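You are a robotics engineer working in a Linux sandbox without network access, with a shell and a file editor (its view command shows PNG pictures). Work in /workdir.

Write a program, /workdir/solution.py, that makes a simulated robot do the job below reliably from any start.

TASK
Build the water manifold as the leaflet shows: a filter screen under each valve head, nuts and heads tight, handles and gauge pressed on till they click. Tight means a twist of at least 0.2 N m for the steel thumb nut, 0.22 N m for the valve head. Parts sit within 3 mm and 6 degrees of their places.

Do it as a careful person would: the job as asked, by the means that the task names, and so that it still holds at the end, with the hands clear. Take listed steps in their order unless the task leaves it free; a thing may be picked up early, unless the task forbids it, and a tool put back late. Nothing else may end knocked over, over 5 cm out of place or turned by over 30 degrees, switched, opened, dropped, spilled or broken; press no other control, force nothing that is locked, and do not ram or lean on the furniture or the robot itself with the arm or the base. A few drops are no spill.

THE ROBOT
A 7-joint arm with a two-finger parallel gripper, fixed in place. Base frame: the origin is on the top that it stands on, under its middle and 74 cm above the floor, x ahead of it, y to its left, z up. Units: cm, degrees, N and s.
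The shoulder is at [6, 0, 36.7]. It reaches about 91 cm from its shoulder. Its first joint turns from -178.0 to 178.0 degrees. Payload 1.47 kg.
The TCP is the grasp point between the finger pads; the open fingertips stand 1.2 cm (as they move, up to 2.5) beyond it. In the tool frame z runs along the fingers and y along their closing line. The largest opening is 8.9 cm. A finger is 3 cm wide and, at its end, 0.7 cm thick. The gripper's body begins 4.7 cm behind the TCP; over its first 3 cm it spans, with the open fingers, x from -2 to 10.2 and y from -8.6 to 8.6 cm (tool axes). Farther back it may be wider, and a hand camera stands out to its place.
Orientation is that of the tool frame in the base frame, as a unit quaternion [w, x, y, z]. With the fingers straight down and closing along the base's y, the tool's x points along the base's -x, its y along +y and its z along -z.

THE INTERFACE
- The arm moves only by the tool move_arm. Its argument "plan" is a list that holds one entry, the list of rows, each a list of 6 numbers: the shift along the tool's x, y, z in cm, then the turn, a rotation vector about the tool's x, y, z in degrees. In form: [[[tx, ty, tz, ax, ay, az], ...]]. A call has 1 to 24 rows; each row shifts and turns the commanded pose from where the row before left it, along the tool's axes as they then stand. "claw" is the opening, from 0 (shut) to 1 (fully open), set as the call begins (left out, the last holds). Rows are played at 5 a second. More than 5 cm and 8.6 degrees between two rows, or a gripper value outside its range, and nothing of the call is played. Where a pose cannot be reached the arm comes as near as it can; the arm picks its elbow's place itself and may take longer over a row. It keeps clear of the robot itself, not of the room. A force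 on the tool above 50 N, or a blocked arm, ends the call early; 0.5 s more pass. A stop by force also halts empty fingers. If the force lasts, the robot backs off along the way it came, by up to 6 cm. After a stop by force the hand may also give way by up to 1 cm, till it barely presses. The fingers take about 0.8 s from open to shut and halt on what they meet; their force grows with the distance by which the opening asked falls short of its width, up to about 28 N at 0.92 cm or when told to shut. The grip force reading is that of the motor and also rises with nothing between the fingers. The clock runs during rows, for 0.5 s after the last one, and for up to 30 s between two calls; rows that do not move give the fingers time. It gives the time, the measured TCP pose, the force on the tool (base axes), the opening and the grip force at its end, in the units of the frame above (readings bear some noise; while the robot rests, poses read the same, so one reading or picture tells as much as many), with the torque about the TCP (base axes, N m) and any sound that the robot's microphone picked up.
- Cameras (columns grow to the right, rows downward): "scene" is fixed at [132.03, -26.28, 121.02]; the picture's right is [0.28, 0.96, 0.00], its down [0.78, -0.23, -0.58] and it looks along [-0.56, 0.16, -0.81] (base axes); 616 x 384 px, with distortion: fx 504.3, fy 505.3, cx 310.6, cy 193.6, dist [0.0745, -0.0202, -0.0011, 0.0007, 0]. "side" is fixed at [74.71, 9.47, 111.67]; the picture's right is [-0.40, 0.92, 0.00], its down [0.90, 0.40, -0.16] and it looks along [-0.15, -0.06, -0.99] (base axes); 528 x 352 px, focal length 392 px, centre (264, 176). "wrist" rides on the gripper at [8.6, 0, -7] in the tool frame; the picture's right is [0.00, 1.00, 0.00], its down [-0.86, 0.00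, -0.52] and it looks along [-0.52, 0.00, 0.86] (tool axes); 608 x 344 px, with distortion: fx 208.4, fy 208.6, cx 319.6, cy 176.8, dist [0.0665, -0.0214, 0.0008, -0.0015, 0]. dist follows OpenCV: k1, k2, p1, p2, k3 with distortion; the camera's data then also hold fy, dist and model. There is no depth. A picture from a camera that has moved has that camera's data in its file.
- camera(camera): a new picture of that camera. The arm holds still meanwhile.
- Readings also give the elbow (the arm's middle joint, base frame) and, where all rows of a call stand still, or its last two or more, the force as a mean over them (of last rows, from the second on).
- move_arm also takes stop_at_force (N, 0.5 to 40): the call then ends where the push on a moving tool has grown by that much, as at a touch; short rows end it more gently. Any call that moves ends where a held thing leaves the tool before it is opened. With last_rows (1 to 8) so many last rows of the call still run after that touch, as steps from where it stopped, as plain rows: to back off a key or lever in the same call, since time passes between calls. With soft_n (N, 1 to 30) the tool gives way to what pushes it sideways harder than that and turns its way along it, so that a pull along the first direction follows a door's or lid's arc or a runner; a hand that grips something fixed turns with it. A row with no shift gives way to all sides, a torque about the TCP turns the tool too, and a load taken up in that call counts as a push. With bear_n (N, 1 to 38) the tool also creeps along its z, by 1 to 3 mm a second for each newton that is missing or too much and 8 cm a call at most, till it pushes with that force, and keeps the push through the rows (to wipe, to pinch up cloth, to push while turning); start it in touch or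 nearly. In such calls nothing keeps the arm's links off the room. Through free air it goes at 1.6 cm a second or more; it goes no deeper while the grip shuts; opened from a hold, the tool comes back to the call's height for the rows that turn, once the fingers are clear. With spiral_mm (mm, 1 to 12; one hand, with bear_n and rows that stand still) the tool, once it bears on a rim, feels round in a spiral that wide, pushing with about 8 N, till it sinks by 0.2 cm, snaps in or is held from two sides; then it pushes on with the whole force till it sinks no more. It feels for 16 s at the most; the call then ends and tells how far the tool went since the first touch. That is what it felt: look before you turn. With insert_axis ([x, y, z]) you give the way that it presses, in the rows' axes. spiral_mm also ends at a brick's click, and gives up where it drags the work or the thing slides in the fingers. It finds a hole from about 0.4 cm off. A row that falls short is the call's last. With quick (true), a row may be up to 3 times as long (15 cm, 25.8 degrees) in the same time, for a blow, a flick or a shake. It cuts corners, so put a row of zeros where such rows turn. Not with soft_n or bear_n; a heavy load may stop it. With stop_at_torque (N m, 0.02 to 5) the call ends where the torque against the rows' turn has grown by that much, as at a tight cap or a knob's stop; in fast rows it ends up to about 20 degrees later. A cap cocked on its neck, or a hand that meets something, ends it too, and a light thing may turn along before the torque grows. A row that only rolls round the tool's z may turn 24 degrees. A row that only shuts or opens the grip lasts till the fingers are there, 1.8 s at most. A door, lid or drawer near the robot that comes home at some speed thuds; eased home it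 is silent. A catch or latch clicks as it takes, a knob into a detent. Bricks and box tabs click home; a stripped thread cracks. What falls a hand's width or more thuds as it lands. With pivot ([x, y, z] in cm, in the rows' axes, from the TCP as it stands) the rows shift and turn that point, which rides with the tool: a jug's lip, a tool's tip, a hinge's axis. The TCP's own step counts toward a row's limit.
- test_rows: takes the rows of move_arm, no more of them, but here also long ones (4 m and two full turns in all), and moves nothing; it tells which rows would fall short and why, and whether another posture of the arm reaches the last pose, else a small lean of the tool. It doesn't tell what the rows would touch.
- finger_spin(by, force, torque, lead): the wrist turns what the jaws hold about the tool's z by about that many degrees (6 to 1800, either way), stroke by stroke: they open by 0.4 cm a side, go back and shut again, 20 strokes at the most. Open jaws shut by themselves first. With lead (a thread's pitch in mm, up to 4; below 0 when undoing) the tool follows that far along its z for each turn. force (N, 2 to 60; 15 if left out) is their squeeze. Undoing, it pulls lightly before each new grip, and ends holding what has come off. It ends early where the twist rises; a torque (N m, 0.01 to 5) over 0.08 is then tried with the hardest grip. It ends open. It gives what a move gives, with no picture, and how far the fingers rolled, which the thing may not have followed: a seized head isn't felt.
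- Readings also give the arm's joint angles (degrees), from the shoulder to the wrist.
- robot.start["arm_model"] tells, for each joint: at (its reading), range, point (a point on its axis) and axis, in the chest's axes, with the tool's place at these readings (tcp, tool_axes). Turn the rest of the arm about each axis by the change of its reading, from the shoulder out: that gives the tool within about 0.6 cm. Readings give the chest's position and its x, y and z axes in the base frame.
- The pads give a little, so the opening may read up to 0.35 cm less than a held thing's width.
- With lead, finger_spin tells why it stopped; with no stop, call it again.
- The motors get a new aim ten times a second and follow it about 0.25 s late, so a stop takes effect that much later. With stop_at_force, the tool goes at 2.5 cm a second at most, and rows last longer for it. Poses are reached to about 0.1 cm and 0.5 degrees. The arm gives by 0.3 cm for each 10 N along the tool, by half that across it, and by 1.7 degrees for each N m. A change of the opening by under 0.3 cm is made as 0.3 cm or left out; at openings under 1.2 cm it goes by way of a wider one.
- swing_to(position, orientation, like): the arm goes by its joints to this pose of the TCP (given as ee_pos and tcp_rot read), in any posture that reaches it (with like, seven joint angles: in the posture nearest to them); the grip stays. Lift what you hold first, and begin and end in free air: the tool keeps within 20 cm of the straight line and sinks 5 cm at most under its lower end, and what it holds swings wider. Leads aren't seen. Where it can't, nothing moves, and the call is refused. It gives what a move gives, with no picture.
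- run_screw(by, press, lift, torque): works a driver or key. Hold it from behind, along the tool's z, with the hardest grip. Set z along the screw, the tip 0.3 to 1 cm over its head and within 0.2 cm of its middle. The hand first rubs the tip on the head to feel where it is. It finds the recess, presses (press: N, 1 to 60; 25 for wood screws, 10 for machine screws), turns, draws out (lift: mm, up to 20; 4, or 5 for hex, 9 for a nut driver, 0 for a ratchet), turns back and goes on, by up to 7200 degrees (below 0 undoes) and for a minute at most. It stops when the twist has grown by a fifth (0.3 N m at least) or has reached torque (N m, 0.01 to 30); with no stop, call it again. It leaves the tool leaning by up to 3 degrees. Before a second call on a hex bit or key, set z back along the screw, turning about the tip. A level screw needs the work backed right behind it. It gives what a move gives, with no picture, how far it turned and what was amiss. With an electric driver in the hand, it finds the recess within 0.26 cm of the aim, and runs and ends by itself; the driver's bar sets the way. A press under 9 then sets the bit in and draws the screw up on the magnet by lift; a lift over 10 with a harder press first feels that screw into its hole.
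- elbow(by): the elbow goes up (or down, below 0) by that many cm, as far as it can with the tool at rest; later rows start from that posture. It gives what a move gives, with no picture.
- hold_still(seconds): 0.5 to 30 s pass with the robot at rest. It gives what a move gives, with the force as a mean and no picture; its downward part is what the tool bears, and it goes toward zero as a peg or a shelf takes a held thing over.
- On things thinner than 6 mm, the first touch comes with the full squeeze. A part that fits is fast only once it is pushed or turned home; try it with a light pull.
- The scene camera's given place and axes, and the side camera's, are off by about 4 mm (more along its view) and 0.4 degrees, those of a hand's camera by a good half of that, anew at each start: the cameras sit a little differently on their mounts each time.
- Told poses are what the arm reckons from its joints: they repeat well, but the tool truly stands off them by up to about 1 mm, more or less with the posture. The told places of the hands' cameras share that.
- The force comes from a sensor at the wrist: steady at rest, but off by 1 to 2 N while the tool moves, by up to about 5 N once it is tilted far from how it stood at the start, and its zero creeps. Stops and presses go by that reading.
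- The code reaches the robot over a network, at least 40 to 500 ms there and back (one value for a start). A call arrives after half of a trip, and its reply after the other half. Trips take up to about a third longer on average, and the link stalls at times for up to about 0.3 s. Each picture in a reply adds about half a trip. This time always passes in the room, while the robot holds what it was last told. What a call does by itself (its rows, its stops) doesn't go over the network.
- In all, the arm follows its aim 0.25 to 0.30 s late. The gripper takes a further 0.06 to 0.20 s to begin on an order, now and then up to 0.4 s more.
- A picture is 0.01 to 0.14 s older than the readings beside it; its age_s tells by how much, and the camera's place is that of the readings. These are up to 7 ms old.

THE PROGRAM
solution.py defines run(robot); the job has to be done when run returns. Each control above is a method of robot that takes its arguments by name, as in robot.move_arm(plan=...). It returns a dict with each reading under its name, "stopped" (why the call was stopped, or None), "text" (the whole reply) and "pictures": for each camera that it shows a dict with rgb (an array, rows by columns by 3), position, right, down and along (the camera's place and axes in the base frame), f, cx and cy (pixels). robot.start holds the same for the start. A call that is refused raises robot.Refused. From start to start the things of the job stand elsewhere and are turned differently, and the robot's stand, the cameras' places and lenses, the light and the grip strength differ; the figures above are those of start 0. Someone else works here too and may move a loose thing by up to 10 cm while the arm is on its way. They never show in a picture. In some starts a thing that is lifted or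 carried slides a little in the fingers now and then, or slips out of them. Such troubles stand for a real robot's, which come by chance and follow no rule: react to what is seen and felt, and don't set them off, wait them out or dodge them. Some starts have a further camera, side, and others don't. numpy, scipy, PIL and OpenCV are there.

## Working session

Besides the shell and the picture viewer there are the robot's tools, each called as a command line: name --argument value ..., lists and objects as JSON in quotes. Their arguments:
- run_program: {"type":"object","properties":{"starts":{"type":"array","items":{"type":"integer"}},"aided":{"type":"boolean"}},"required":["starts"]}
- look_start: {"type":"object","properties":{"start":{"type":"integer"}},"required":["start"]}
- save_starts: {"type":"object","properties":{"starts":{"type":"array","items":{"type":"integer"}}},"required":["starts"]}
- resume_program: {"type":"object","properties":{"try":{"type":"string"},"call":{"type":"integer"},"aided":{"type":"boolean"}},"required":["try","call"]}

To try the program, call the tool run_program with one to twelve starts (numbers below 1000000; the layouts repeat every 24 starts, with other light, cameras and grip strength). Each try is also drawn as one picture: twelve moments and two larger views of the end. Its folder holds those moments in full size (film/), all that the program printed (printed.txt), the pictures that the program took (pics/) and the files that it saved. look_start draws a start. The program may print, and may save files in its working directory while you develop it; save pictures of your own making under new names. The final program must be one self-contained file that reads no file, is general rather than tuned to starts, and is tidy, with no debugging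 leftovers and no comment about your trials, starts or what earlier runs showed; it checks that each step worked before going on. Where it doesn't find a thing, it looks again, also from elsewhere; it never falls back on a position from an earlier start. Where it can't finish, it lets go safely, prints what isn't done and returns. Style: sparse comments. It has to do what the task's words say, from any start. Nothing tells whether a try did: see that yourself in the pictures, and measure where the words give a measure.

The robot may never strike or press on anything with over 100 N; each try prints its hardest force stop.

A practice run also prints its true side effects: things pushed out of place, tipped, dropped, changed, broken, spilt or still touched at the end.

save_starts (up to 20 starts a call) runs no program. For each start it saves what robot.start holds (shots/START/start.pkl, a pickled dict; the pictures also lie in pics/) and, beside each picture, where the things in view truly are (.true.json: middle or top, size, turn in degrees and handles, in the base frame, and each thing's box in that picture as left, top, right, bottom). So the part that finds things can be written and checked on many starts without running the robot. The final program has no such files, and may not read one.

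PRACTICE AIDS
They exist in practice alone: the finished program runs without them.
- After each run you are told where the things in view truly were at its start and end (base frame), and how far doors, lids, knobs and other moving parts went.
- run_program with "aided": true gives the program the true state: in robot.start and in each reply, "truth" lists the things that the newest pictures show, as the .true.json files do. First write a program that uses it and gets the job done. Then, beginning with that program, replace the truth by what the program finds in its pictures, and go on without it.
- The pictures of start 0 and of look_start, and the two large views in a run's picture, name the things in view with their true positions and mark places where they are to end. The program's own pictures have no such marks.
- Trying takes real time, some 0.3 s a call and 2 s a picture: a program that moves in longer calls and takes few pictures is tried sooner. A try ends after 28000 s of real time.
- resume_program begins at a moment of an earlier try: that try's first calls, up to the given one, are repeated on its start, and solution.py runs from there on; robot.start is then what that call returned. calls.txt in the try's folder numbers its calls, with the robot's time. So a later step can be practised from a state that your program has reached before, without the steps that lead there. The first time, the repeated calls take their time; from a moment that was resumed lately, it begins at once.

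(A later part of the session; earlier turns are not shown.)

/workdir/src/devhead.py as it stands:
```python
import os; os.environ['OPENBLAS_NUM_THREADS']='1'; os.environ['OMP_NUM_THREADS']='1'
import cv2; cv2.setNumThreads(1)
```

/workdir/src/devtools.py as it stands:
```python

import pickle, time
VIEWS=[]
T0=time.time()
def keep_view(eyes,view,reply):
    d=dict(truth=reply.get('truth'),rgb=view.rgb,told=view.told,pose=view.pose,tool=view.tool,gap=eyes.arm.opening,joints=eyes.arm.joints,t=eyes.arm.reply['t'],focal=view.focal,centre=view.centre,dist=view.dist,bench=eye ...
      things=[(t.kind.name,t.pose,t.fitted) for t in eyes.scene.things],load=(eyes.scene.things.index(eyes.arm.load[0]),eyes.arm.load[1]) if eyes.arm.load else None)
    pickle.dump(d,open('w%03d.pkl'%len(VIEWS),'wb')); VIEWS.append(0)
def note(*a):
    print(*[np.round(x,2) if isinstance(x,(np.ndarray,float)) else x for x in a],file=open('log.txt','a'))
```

```bash
cd /workdir && ls && wc -l src/* && cat mk.sh
```

```text
__pycache__
col.py
dev.py
dimfit.py
e1.py
e2.py
e3.py
e4.py
e5.py
e6.py
e7.py
exlib.py
explib.py
geo.py
m1.py
m2.py
m3.py
m4.py
m5.py
mk.sh
pics
recal.py
runs
shots
show.py
solution.py
src
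start0
sv.py
t2.sh
t_cal.py
t_det.py
t_find.py
t_mat.py
t_plan.py
tmp
truth.py
up.py
v_all.py
v_det.py
v_heat.py
    2 src/devhead.py
   10 src/devtools.py
  283 src/p0_base.py
  126 src/p1_parts.py
   99 src/p2_fit.py
  102 src/p3_find.py
  208 src/p45_detect.py
  313 src/p4_arm.py
  179 src/p5_look.py
  191 src/p6_grasp.py
 1513 total
#!/bin/sh
# dev build: mk.sh [extra files]
cd /workdir; cat src/devhead.py src/p*.py src/devtools.py "$@" > solution.py; python -m py_compile solution.py
```

```bash
cd /workdir && cat src/p0_base.py src/p1_parts.py
```

```text
"""Builds the water manifold: bars, clamp bars, nuts, screens, valve heads, handles, gauge.

Units are cm, degrees and N. A pose is a 4 x 4 matrix in the base frame.
"""
import collections
import functools
import itertools
import operator

import cv2
import numpy as np
from scipy import ndimage, optimize
from scipy.spatial.transform import Rotation

X, Y, Z = np.eye(3)


class Trouble(Exception):
    """A step did not work out; it may be tried again."""


class Hopeless(Exception):
    """The job can't be carried on."""


# ---------------------------------------------------------------- geometry

def length(v):
    return np.sqrt(np.einsum("...i,...i", v, v))


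def unit(v):
    v = np.asarray(v, float)
    return v / np.maximum(length(v), 1e-12)[..., None]


def turn(axis, degrees):
    return cv2.Rodrigues(np.radians(degrees) * unit(axis))[0]


def pose(position=(0, 0, 0), rotation=None):
    T = np.eye(4)
    T[:3, 3] = position
    if rotation is not None:
        T[:3, :3] = rotation
    return T


def flat_pose(x, y, z, yaw):
    return pose((x, y, z), turn(Z, yaw))


def frame(z, x_hint):
    z = unit(z)
    y = unit(np.cross(z, x_hint))
    return np.column_stack([np.cross(y, z), y, z])


def inverse(T):
    return pose(-T[:3, :3].T @ T[:3, 3], T[:3, :3].T)


def apply(T, points):
    return np.asarray(points, float) @ T[:3, :3].T + T[:3, 3]


def apply_each(poses, points):
    return points @ np.swapaxes(poses[..., :3, :3], -1, -2) + poses[..., None, :3, 3]


def shifted(T, by):
    return pose(T[:3, 3] + by, T[:3, :3])


def nudged(T, twist):
    """T moved by twist[:3] and turned about its own origin by twist[3:] (radians)."""
    return pose(T[:3, 3] + twist[:3], cv2.Rodrigues(np.array(twist[3:], float))[0] @ T[:3, :3])


def rotvec(R):
    return Rotation.from_matrix(R).as_rotvec()


def twist_between(A, B):
    return np.r_[B[:3, 3] - A[:3, 3], rotvec(B[:3, :3] @ A[:3, :3].T)]


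def distance(A, B):
    return float(np.linalg.norm(A[:3, 3] - B[:3, 3]))


def angle(a, b):
    return float(np.degrees(np.arccos(np.clip(unit(a) @ unit(b), -1, 1))))


def rotation_onto(a, b):
    axis = np.cross(a, b)
    return turn(axis if np.linalg.norm(axis) > 1e-9 else X, angle(a, b))


def heading(v):
    return float(np.degrees(np.arctan2(v[1], v[0])))


def wrap(degrees, period=360):
    return (degrees + period / 2) % period - period / 2


class Solid:
    """A convex body between two polygons of equally many corners."""

    def __init__(self, low, high, smooth=False, colour=None):
        self.corners = np.vstack([low, high]).astype(float)
        self.smooth = smooth
        self.colour = colour

    def at(self, T):
        low, high = np.split(apply(T, self.corners), 2)
        return Solid(low, high, self.smooth, self.colour)


def box(x0, x1, y0, y1, z0, z1, colour=None):
    ring = [(x0, y0), (x1, y0), (x1, y1), (x0, y1)]
    return Solid([(*p, z0) for p in ring], [(*p, z1) for p in ring], colour=colour)


def drum(radius, z0, z1, colour=None, sides=24, top=None, phase=0):
    a = np.radians(phase + 360 * np.arange(sides) / sides)
    ring = np.c_[np.cos(a), np.sin(a), np.zeros(sides)]
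    return Solid(ring * radius + Z * z0, ring * (top or radius) + Z * z1, sides > 8, colour)


class Shape:
    """A union of convex solids, with their faces and edges."""

    def __init__(self, *solids):
        self.solids = solids
        normals, offsets, starts, ends, sides, sharp = [], [], [], [], [], []
        for solid in solids:
            low, high = np.split(solid.corners, 2)
            n, first = len(low), len(offsets)
            low_next, high_next = np.roll(low, -1, 0), np.roll(high, -1, 0)
            caps = [np.cross(r[n // 3] - r[0], r[2 * n // 3] - r[0]) for r in (low, high)]
            normal = unit(np.vstack([np.cross(low_next - low, high - low), caps]))
            anchor = np.vstack([low, low[0], high[0]])
            normal *= np.sign(np.sum(normal * (anchor - solid.corners.mean(0)), 1))[:, None]
            starts.append(first)
            normals.extend(normal)
            offsets.extend(np.sum(normal * anchor, 1))
            for i in range(n):
                ends += [(low[i], high[i]), (low[i], low_next[i]), (high[i], high_next[i])]
                sides += [(first + i, first + j) for j in ((i - 1) % n, n, n + 1)]
                sharp += [not solid.smooth, True, True]
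        self.normals, self.offsets = np.array(normals), np.array(offsets)
        self.starts, self.ends = np.array(starts), np.array(ends)
        self.sides, self.sharp = np.array(sides), np.array(sharp)
        self.corners = np.vstack([s.corners for s in solids])
        self.radius = float(np.linalg.norm(self.corners, axis=1).max())

    def gap(self, points):
        """Lower bound of each point's distance from the shape; below 0 inside."""
        heights = points @ self.normals.T - self.offsets
        return np.maximum.reduceat(heights, self.starts, axis=-1).min(-1)

    def hides(self, eye, points, shrink=0.015):
        rate = (points - eye) @ self.normals.T
        rate[np.abs(rate) < 1e-9] = 1e-9
        t = (self.offsets - shrink - self.normals @ eye) / rate
        enter = np.maximum.reduceat(np.where(rate < 0, t, 0), self.starts, axis=1)
        leave = np.minimum.reduceat(np.where(rate > 0, t, 1), self.starts, axis=1)
        return (enter < leave).any(1)

    def along_edges(self, edges, spacing):
        """Evenly spread samples of these edges, as edge numbers and fractions."""
        lengths = length(self.ends[edges, 1] - self.ends[edges, 0])
        total = np.cumsum(lengths)
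        marks = np.arange(spacing / 2, total[-1], spacing)
        k = np.searchsorted(total, marks)
        return edges[k], 1 - (total[k] - marks) / lengths[k]

    def edge_points(self, edges, fraction):
        a, b = self.ends[edges, 0], self.ends[edges, 1]
        return a + (b - a) * fraction[:, None], unit(b - a)

    def visible_edges(self, eye, spacing):
        front = (self.normals @ eye > self.offsets)[self.sides]
        drawn = (front[:, 0] != front[:, 1]) | (self.sharp & front.any(1))
        edges, fraction = self.along_edges(np.flatnonzero(drawn), spacing)
        seen = ~self.hides(eye, self.edge_points(edges, fraction)[0])
        return edges[seen], fraction[seen]

    def wire(self, spacing):
        return self.edge_points(*self.along_edges(np.flatnonzero(self.sharp), spacing))[0]

    def cloud(self):
        return self.wire(0.4)


def tip_depth(gap):
    """How far the fingertips stand beyond the TCP at this opening."""
    return float(np.sqrt(5.5 ** 2 - (gap / 2 - 0.9) ** 2) - 2.99)


def finger_solids(gap):
    tip, inner = tip_depth(gap), gap / 2

    def slab(x, y0, y1, z):
        return [(-x, y0, z), (x, y0, z), (x, y1, z), (-x, y1, z)]

    one = [box(-1.55, 1.55, inner, inner + 0.7, tip - 1.7, tip),
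           Solid(slab(1.55, inner, inner + 1.25, tip - 4.1), slab(1.55, inner, inner + 1.0, tip - 1.7)),
           Solid(slab(1.6, inner + 0.2, inner + 3.4, tip - 6.9), slab(1.6, inner + 0.2, inner + 1.9, tip - 3.8)),
           Solid(slab(1.6, 1.2, 5.6, -9.0), slab(1.6, inner + 0.3, inner + 3.9, tip - 5.6))]
    return one + [s.at(flat_pose(0, 0, 0, 180)) for s in one]


class View:
    """A picture with its camera's pose and lens."""

    def __init__(self, picture, tool=None, gap=None):
        self.rgb = np.ascontiguousarray(picture["rgb"])
        axes = np.column_stack([picture[k] for k in ("right", "down", "along")])
        self.told = pose(picture["position"], frame(axes[:, 2], axes[:, 0]))
        self.pose = self.told
        self.focal = np.array([picture["f"], picture.get("fy", picture["f"])])
        self.centre = np.array([picture["cx"], picture["cy"]])
        self.dist = np.array(picture.get("dist", np.zeros(5)), float)
        self.tool = tool
        self.size = np.array(self.rgb.shape[1::-1])
        self.clear = np.zeros(self.rgb.shape[:2], np.uint8)
        self.clear[3:-3, 3:-3] = 1
        if tool is not None:
            self.clear[-20:] = 0
            for solid in finger_solids(gap):
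                self.fill(self.clear, apply(tool, solid.corners), 0)
            self.clear = cv2.erode(self.clear, np.ones((7, 7), np.uint8))

    @property
    def eye(self):
        return self.pose[:3, 3]

    def tones(self):
        return np.log(self.rgb.astype(np.float32) + 60)

    def project(self, points):
        local = (np.asarray(points, float) - self.eye) @ self.pose[:3, :3]
        flat = local[..., :2] / np.maximum(local[..., 2:], 0.5)
        x, y = flat[..., 0], flat[..., 1]
        r2 = np.minimum(x * x + y * y, 3.2)
        k1, k2, p1, p2, k3 = self.dist
        radial = 1 + r2 * (k1 + r2 * (k2 + r2 * k3))
        bent = np.stack([x * radial + 2 * p1 * x * y + p2 * (r2 + 2 * x * x),
                         y * radial + 2 * p2 * x * y + p1 * (r2 + 2 * y * y)], -1)
        return bent * self.focal + self.centre

    def rays(self, pixels):
        bent = (np.asarray(pixels, float).reshape(-1, 1, 2) - self.centre) / self.focal
        flat = cv2.undistortPoints(bent, np.eye(3), self.dist).reshape(-1, 2)
        return unit(np.c_[flat, np.ones(len(flat))]) @ self.pose[:3, :3].T

    def on_level(self, pixels, z):
        rays = self.rays(pixels)
        return self.eye + rays * ((z - self.eye[2]) / np.minimum(rays[:, 2:], -1e-3))

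    def fill(self, canvas, points, value):
        pixels = np.clip(self.project(points), -3000, 3000)
        hull = cv2.convexHull(np.round(pixels * 8).astype(np.int32))
        cv2.fillConvexPoly(canvas, hull, value, shift=3)

    def shows(self, pixels):
        u, v = np.moveaxis(np.clip(np.round(pixels), 0, self.size - 1).astype(int), -1, 0)
        return self.clear[v, u] > 0

    def scale(self, point):
        """Pixels per cm at this point."""
        return self.focal[0] / max((point - self.eye) @ self.pose[:3, 2], 3.0)


def sample(image, pixels):
    pixels = np.asarray(pixels, np.float32)
    return cv2.remap(image, pixels[..., 0], pixels[..., 1], cv2.INTER_LINEAR, borderMode=cv2.BORDER_REPLICATE)


# ---------------------------------------------------------------- the things of the job

MAT_TOP = 1.2
MAT_SPAN = (-42, 42, -18, 14)
TABLE_EDGE = -22.3
BAR_Y, STUD_X, PORT_X, PORT_TOP = 4.4, 10.3, 5.5, 2.7
SEAT_Z, SADDLE_TOP, STUD_TOP = 2.7, 4.6, 7.7
HALF_TURN = flat_pose(0, 0, 0, 180)
ALONG_X = pose(rotation=turn(Y, 90))


def twice(*solids):
    return [*solids, *(s.at(HALF_TURN) for s in solids)]


def hole(radius, z, way=1):
    return drum(radius, z, z + 0.02 * way, "hole", sides=16)


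def bracket_shape():
    saddle = twice(box(9.52, 11.1, -7.18, 7.18, 1.7, SEAT_Z, "black"),
                   box(9.52, 11.1, -3.0, 3.0, SEAT_Z, SADDLE_TOP, "black"),
                   box(9.52, 11.1, 5.8, 7.18, SEAT_Z, SADDLE_TOP, "black"),
                   box(9.52, 11.1, -7.18, -5.8, SEAT_Z, SADDLE_TOP, "black"),
                   drum(0.27, SADDLE_TOP, STUD_TOP, "steel", sides=12).at(pose((STUD_X, 0, 0))))
    return Shape(box(-13.45, 13.45, -9.45, 8.45, MAT_TOP, 1.7, "steel"),
                 box(-8.5, 8.5, 3.2, 5.6, 1.7, 1.72, "red"), box(-2.2, 2.2, 0.3, 1.7, 1.7, 1.72, "red"),
                 box(-8.5, 8.5, -5.6, -3.2, 1.7, 1.72, "blue"), box(-2.2, 2.2, -8.9, -7.5, 1.7, 1.72, "blue"), *saddle)


def bar_shape(colour):
    def octagon(flat, x0, x1, paint):
        return drum(flat / np.cos(np.pi / 8), x0, x1, paint, sides=8, phase=22.5).at(ALONG_X)

    solids = [octagon(1.3, -11.3, 11.3, "brass"),
              *twice(octagon(1.6, 8.1, 9.4, colour), drum(1.2, 11.3, 12.48, "brass").at(ALONG_X))]
    for x in (-PORT_X, PORT_X):
        solids += [s.at(pose((x, 0, 0))) for s in (drum(1.18, 0.6, PORT_TOP, "brass"), hole(0.83, PORT_TOP))]
        solids.append(drum(0.7, 1.3, 2.7, "brass").at(pose((x, 0, 0.2), turn(X, 90))))
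    if colour == "blue":
        solids += [drum(0.86, 1.1, PORT_TOP, "brass"), hole(0.56, PORT_TOP)]
    return Shape(*solids)


def handle_shape(colour):
    ring = np.array([turn(Z, a) @ (1.83, y, 0) for a in (0, 90, 180, 270) for y in (-0.15, 0.15)])
    lobes = Solid(ring - 0.4 * Z, ring + 0.9 * Z, True, colour)
    return Shape(lobes, lobes.at(flat_pose(0, 0, 0, 45)), drum(0.9, -0.9, -0.4, colour),
                 drum(0.71, 0.9, 0.94, "white"), hole(0.38, -0.9, -1))


BRACKET = bracket_shape()
HOT_BAR, COLD_BAR = bar_shape("red"), bar_shape("blue")
CLAMP = Shape(box(-6.6, 6.6, -0.75, 0.75, -0.7, 0.7, "steel"), hole(0.35, 0.7), hole(0.35, -0.7, -1))
NUT = Shape(drum(1.23, -0.4, 0.89, "steel"), drum(0.73, -0.89, -0.4, "steel"), hole(0.29, 0.89), hole(0.29, -0.89, -1))
SCREEN = Shape(drum(0.74, -0.6, 0.6, "mesh"), *(drum(0.75, 0.6 * s, 1.3 * s, "white", top=0.65) for s in (1, -1)))
HEAD = Shape(drum(1.79, -2.45, -0.2, "brass", sides=6, phase=30), drum(1.58, -0.2, 0.15, "brass", top=1.44),
             drum(1.02, 0.15, 1.32, "brass"), drum(0.34, 1.32, 2.42, "brass"), hole(1.28, -2.45, -1))
RED_HANDLE, BLUE_HANDLE = handle_shape("red"), handle_shape("blue")
GAUGE = Shape(drum(1.98, 0.4, 2.0, "black"), drum(1.83, 2.0, 2.04, "white"), drum(0.74, -0.3, 0.4, "brass"),
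              drum(0.47, -2.0, -0.3, "brass"))
RING = Shape(drum(1.6, -0.7, 0.7, "brown"), hole(0.55, 0.7))


def resting(tilts, yaws, spins=(0,), about=Y):
    return [turn(Z, yaw) @ turn(about, tilt) @ turn(Z, spin) for tilt in tilts for yaw in yaws for spin in spins]


class Kind:
    """A sort of part.

    paint and rests: its telling colour and the ways it may lie.
    width and band: its width in the jaws and the span of its z that they may hold.
    floor: the lowest z of the part that the fingertips may reach at its seat.
    heights: its height where it would meet the seat's rim, where it is entered, and where it is home.
    """

    def __init__(self, name, shape, count, paint, rests, width=0, band=(), floor=0, heights=(0, 0, 0), thread=None):
        self.name, self.shape, self.count, self.paint, self.rests = name, shape, count, paint, rests
        self.width, self.band, self.floor, self.thread = width, band, floor, thread
        self.rim, self.entered, self.home = heights
        self.long = shape.radius > 4


Thread = collections.namedtuple("Thread", "lead torque")
ROUND, FINE = range(0, 360, 20), range(0, 360, 6)
HOT, COLD = (Kind(name, shape, 1, "brass", resting([0], FINE), 2.6, (-0.7, 0.55), -1.7, (5.9, 4.1, 4.1))
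             for name, shape in (("hot bar", HOT_BAR), ("cold bar", COLD_BAR)))
CLAMPS = Kind("clamp bar", CLAMP, 2, "pale", resting([0, 90], FINE[:30], about=X) + resting([10], FINE),
              1.5, (-0.5, 0.7), -1.2, (8.4, 6.1, 6.1))
NUTS = Kind("thumb nut", NUT, 2, "pale", resting([0, 180], [0]) + resting([90], ROUND),
            2.4, (-0.4, 0.89), -0.65, (8.6, 8.3, 7.7), Thread(1.0, 0.28))
SCREENS = Kind("filter screen", SCREEN, 4, "pale", resting([0], [0]) + resting([90], ROUND[:9]),
               1.5, (0.2, 1.3), -0.8, (8.1, 6.7, 6.7))
HEADS = Kind("valve head", HEAD, 4, "brass", resting([0], ROUND[:3]) + resting([65, 90, 110, 130], ROUND, [30]),
             3.6, (-1.7, -0.2), -2.2, (9.25, 8.95, 8.2), Thread(2.0, 0.31))
REDS, BLUES = (Kind(paint + " handle", shape, 2, paint, resting([0, 180], [0, 15, 30]) + resting([30, 90], ROUND),
                    3.7, (-0.4, 0.9), -1.6, (11.5, 10.6, 10.5))
               for paint, shape in (("red", RED_HANDLE), ("blue", BLUE_HANDLE)))
GAUGES = Kind("gauge", GAUGE, 1, "pale", resting([0, 180], [0]) + resting([55, 90], ROUND),
              3.9, (0.4, 2.0), -1.0, (8.8, 7.58, 7.35))
RINGS = Kind("ring", RING, 1, "brown", resting([0], [0]))
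FAMILIES = [(HOT, COLD), (GAUGES,), (CLAMPS,), (REDS,), (BLUES,), (HEADS,), (RINGS,), (NUTS, SCREENS)]

BENCH = Shape(box(-150, 150, TABLE_EDGE, 60, -4, 0), box(*MAT_SPAN, 0, MAT_TOP))
LEAFLET = Shape(Solid([(-21.1, 0, 0.4), (21.1, 0, 0.4), (21.1, 0.05, 0.4), (-21.1, 0.05, 0.4)],
                      [(-21.1, 15.1, 26.5), (21.1, 15.1, 26.5), (21.1, 15.15, 26.5), (-21.1, 15.15, 26.5)]))
LEAFLET_STAND = Shape(Solid([(-21.2, -0.3, 0), (21.2, -0.3, 0), (21.2, 17, 0), (-21.2, 17, 0)],
                            [(-21.2, 15.1, 26.7), (21.2, 15.1, 26.7), (21.2, 17, 26.7), (-21.2, 17, 26.7)]))
SHOULDER = np.array([6.0, 0.0, 36.7])
STAND = Shape(box(-18, 12.5, -13.3, 22.2, 6.8, 10), drum(10, 0, 7, sides=12),
              drum(6.4, 10, 12, sides=12).at(pose((6, 0, 0))),
              drum(5.2, 12, 32, sides=12).at(pose((6, 0, 0))),
              drum(3.5, 10, 120, sides=12).at(pose((-10.9, 16.5, 0))))
CAMERA_MOUNT = pose((8.55, 0, -7.03), frame((-0.517, 0, 0.856), Y))


@functools.lru_cache(None)
def hand_model(gap):
    """The hand's shape and points on its edges, in the tool frame."""
    shape = Shape(*finger_solids(gap), box(-2, 2, -3, 3, -7.7, -4.7), box(-3.9, 3.9, -5.5, 5.5, -15, -7.7),
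                  box(-5.6, -3.9, -2, 2, -14.5, -8), box(3.9, 8, -1.2, 1.2, -14.5, -8),
                  box(-2.2, 2.2, -2.2, 2.2, -2.7, 0).at(CAMERA_MOUNT), drum(4.4, -26, -15, sides=8))
    return shape, np.vstack([shape.corners, shape.wire(2.0)])
```

```bash
cd /workdir && cat src/p2_fit.py src/p3_find.py src/devhead.py src/devtools.py
```

```text
# ---------------------------------------------------------------- fitting shapes to pictures

def outline(view, shape, T, others=(), spacing=1.5):
    """Visible edge samples of a shape: local points, pixels and pixel normals."""
    edges, fraction = shape.visible_edges(apply(inverse(T), view.eye), spacing / view.scale(T[:3, 3]))
    local, tangent = shape.edge_points(edges, fraction)
    points = apply(T, local)
    pixels = view.project(points)
    run = view.project(apply(T, local + 0.05 * tangent)) - pixels
    keep = view.shows(pixels) & (np.linalg.norm(run, axis=1) > 0.012 * view.scale(T[:3, 3]))
    for other, place in others:
        back = inverse(place)
        keep &= ~other.hides(apply(back, view.eye), apply(back, points))
    outline.last = edges[keep], fraction[keep]  #DEV
    return local[keep], pixels[keep], unit(run[keep])[:, ::-1] * (1, -1)


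def find_edges(view, pixels, normals, reach, faint=0.14):
    """The likeliest step in colour along each normal: where it lies and how clear it is."""
    steps = np.arange(-np.ceil(reach) - 1, np.ceil(reach) + 1.01, 0.5)
    line = pixels[:, None] + normals[:, None] * steps[:, None]
    side = 0.7 * normals[:, None, ::-1] * (1, -1)
    left, right = sample(view.tones, line - side), sample(view.tones, line + side)
    slope = length((left + right)[:, 2:] - (left + right)[:, :-2]) / 2
    askew = length(left - right)[:, 2:-2]
    before, middle, after = slope[:, :-2], slope[:, 1:-1], slope[:, 2:]
    offset = steps[2:-2] + 0.25 * (before - after) / np.minimum(before - 2 * middle + after, -1e-6)
    clarity = middle ** 2 / (middle ** 2 + faint ** 2 + 2 * askew ** 2) * ((middle >= before) & (middle > after))
    best = np.argmax(clarity * middle ** 0.3 * np.exp(-np.minimum((offset / reach) ** 2, 30)), 1)
    rows = np.arange(len(best))
    return np.clip(offset[rows, best], -2 * reach, 2 * reach), clarity[rows, best]


def match_edges(view, shape, T, reach, others=()):
    local, pixels, normals = outline(view, shape, T, others)
    if not len(local):
        return local, pixels, normals, np.zeros(0)
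    offset, clarity = find_edges(view, pixels, normals, reach)
    return local, pixels + normals * offset[:, None], normals, clarity


def edge_errors(view, T, marks):
    local, pixels, normals, _ = marks
    return np.sum((view.project(apply(T, local)) - pixels) * normals, 1)


def robust_step(errors, x, weights, spread, slack):
    """Gauss-Newton steps on errors(x), with x held to about +-slack."""
    base = errors(x)
    J = np.column_stack([(errors(x + d) - base) / 1e-4 for d in 1e-4 * np.eye(len(x))])
    prior = np.diag((2.0 / np.asarray(slack, float)) ** 2)
    step = np.zeros(len(x))
    for _ in range(4):
        w = weights / (1 + ((base + J @ step) / spread) ** 2)
        step = -np.linalg.solve(J.T @ (J * w[:, None]) + prior, J.T @ (w * base) + prior @ x)
    return x + step


def fit(views, shape, place, slack, others=(), reaches=(4, 3, 2, 1.5, 1.2)):
    """The pose place(x) at which the shape's edges lie best on those in the views."""
    x = np.zeros(len(slack))
    for reach in reaches:
        marks = [match_edges(v, shape, place(x), reach, others) for v in views]

        def errors(trial):
            T = place(trial)
            return np.concatenate([edge_errors(v, T, m) for v, m in zip(views, marks)])

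        x = robust_step(errors, x, np.concatenate([m[3] for m in marks]), 0.4 * reach, slack)
    return place(x)


def sliding(T):
    """Poses that differ from T by a level shift and a turn about the vertical."""
    return lambda x: nudged(T, np.array([x[0], x[1], 0, 0, 0, x[2]]))


def refit(views, shape, T, others=(), cm=0.6, degrees=20, **options):
    slack = [cm] * 3 + [np.radians(degrees)] * 3
    return fit(views, shape, functools.partial(nudged, T), slack, others, **options)


def edge_support(view, shape, T, others=()):
    """For each visible edge sample, how clearly the picture has an edge there."""
    _, pixels, normals = outline(view, shape, T, others)
    if not len(pixels):
        return np.zeros(0)
    offset, clarity = find_edges(view, pixels, normals, 2)
    weighted = normals.T * clarity
    shift = np.linalg.solve(weighted @ normals + np.eye(2), weighted @ offset)
    offset, clarity = find_edges(view, pixels + shift, normals, 1.5, faint=0.07)
    return clarity * np.exp(-(offset / 0.8) ** 2)


def support(views, shape, T, others=()):
    """The share of the shape's outline that lies on edges in the views."""
    return float(np.concatenate([edge_support(v, shape, T, others) for v in views] + [[0]]).mean())


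# ---------------------------------------------------------------- finding the bracket and the leaflet

def ramp(value, low, high):
    return np.clip((value - low) / (high - low), 0, 1)


def level_grid(xs, ys, z):
    return np.stack([*np.meshgrid(xs, ys), np.full((len(ys), len(xs)), z)], -1)


def log_colours(view):
    return np.log(cv2.GaussianBlur(view.rgb.astype(np.float32), (0, 0), 0.6) + 8)


def spot_bracket(views):
    """The bracket's rough pose, from its red and blue stripes; None if they don't show."""
    xs, ys = np.arange(-30, 100, 0.5), np.arange(-85, 85, 0.5)
    grid = level_grid(xs, ys, 1.7)
    maps = []
    for view in views:
        pixels = view.project(grid)
        r, g, b = np.moveaxis(sample(log_colours(view), pixels), -1, 0) * view.shows(pixels)
        maps.append((ramp(r - g - np.abs(g - b), 0.15, 0.5), ramp(b - r, 0.2, 0.55)))
    best = (0.4, None)
    offsets = level_grid(*[np.arange(-14, 14.1, 0.5)] * 2, 0)
    for yaw in range(0, 360, 4):
        local = offsets @ turn(Z, yaw)
        stripes = [(np.abs(local[..., 0]) < 8.5) & (np.abs(local[..., 1] - y) < 1.2) for y in (BAR_Y, -BAR_Y)]
        plate = (np.abs(local[..., 0]) < 11) & (np.abs(local[..., 1]) < 8)
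        kernels = [s / s.sum() - 1.5 * (plate & ~s) / (plate & ~s).sum() for s in stripes]
        score = np.zeros(grid.shape[:2])
        for colours in maps:
            red, blue = (np.maximum(cv2.filter2D(c, -1, k), 0) for c, k in zip(colours, kernels))
            score += red * blue
        row, column = np.unravel_index(score.argmax(), score.shape)
        if score[row, column] > best[0]:
            best = (score[row, column], flat_pose(xs[column], ys[row], 0, yaw))
    return best[1]


def place_bracket(views, rough):
    starts = [rough @ pose((x, y, 0)) for x in np.arange(-2.4, 2.5, 0.8) for y in (-0.4, 0.4)]
    fits = [fit(views, BRACKET, sliding(T), [3, 3, 0.2], reaches=(8, 5, 3)) for T in starts]
    return max(fits, key=lambda T: support(views, BRACKET, T))


def calibrate(views, bracket):
    """The hand camera's error of mounting and the bracket's pose, fitted together."""
    def settle(x):
        error = nudged(np.eye(4), x[3:])
        for view in views:
            view.pose = view.told @ error
        return error, sliding(bracket)(x)

    x = np.zeros(9)
    for reach in (7, 5, 4, 3, 2, 1.5, 1.2, 1.2):
        marks = [match_edges(v, BRACKET, settle(x)[1], reach) for v in views]

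        def errors(trial):
            T = settle(trial)[1]
            return np.concatenate([edge_errors(v, T, m) for v, m in zip(views, marks)])

        x = robust_step(errors, x, np.concatenate([m[3] for m in marks]), 0.4 * reach,
                        [3, 3, 0.2] + [0.5] * 3 + [0.012] * 3)
    return settle(x)


def mat_colours(view, bench):
    """The picture's log colours relative to those of the mat."""
    colours = log_colours(view)
    spots = level_grid(np.arange(-41, 41.1, 1), np.arange(-17, 13.1, 1), MAT_TOP)
    pixels = view.project(apply(bench, spots))
    bare = view.shows(pixels) & ((np.abs(spots[..., 0]) > 15) | (np.abs(spots[..., 1]) > 11))
    return colours - np.median(sample(colours, pixels)[bare] if bare.sum() > 20 else colours.reshape(-1, 3), 0)


def find_leaflet(views, bench):
    """The pose of the leaflet's stand: a pale, printed board that rises from the wooden top."""
    slope = np.array([0, 15.1, 26.1])
    across = np.linspace(-19.5, 19.5, 9)
    board = [x * X + s * slope + 0.4 * Z for x in across for s in (0.03, 0.15, 0.4, 0.7, 0.95)]
    wood = [(x, -1.2, 0) for x in across] + [(x, y, 0) for x in (-22.5, 22.5) for y in (-1, 0, 1)]
    probes = np.array(board + wood)
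    weights = np.r_[np.full(len(board), 1 / len(board)), np.full(len(wood), -1 / len(wood))]
    pale = [ramp(c[..., 2] - c[..., 0], 0.05, 0.2) * ramp(c[..., 1], -1.0, -0.6)
            for c in (mat_colours(v, bench) for v in views)]
    spots = level_grid(np.arange(-50, 50, 1.5), np.arange(0, 38, 1.0), 0).reshape(-1, 1, 3)
    yaws = np.arange(-36, 37, 3)
    score = np.zeros((len(yaws), len(spots)))
    for (i, yaw), (view, image) in itertools.product(enumerate(yaws), zip(views, pale)):
        pixels = view.project(apply(bench, spots + probes @ turn(Z, yaw).T))
        score[i] += ((sample(image, pixels) - 0.5) * view.shows(pixels)) @ weights
    found = []
    for _ in range(8):
        i, j = np.unravel_index(score.argmax(), score.shape)
        score[np.ix_(np.abs(yaws - yaws[i]) < 5, np.linalg.norm(spots - spots[j], axis=2)[:, 0] < 2.5)] = -9
        T = bench @ flat_pose(*spots[j, 0], yaws[i])
        T = fit(views, LEAFLET, sliding(T), [5, 5, 0.2], reaches=(8, 6, 4, 3, 2, 1.5))
        found.append((sum(edge_support(v, LEAFLET, T).sum() / v.scale(T[:3, 3]) for v in views), T))
    return max(found, key=lambda f: f[0])[1]
import os; os.environ['OPENBLAS_NUM_THREADS']='1'; os.environ['OMP_NUM_THREADS']='1'
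import cv2; cv2.setNumThreads(1)

import pickle, time
VIEWS=[]
T0=time.time()
def keep_view(eyes,view,reply):
    d=dict(truth=reply.get('truth'),rgb=view.rgb,told=view.told,pose=view.pose,tool=view.tool,gap=eyes.arm.opening,joints=eyes.arm.joints,t=eyes.arm.reply['t'],focal=view.focal,centre=view.centre,dist=view.dist,bench=eyes.scene.bench,bracket=eyes.scene.bracket,leaflet=eyes.scene.leaflet,
      things=[(t.kind.name,t.pose,t.fitted) for t in eyes.scene.things],load=(eyes.scene.things.index(eyes.arm.load[0]),eyes.arm.load[1]) if eyes.arm.load else None)
    pickle.dump(d,open('w%03d.pkl'%len(VIEWS),'wb')); VIEWS.append(0)
def note(*a):
    print(*[np.round(x,2) if isinstance(x,(np.ndarray,float)) else x for x in a],file=open('log.txt','a'))
```

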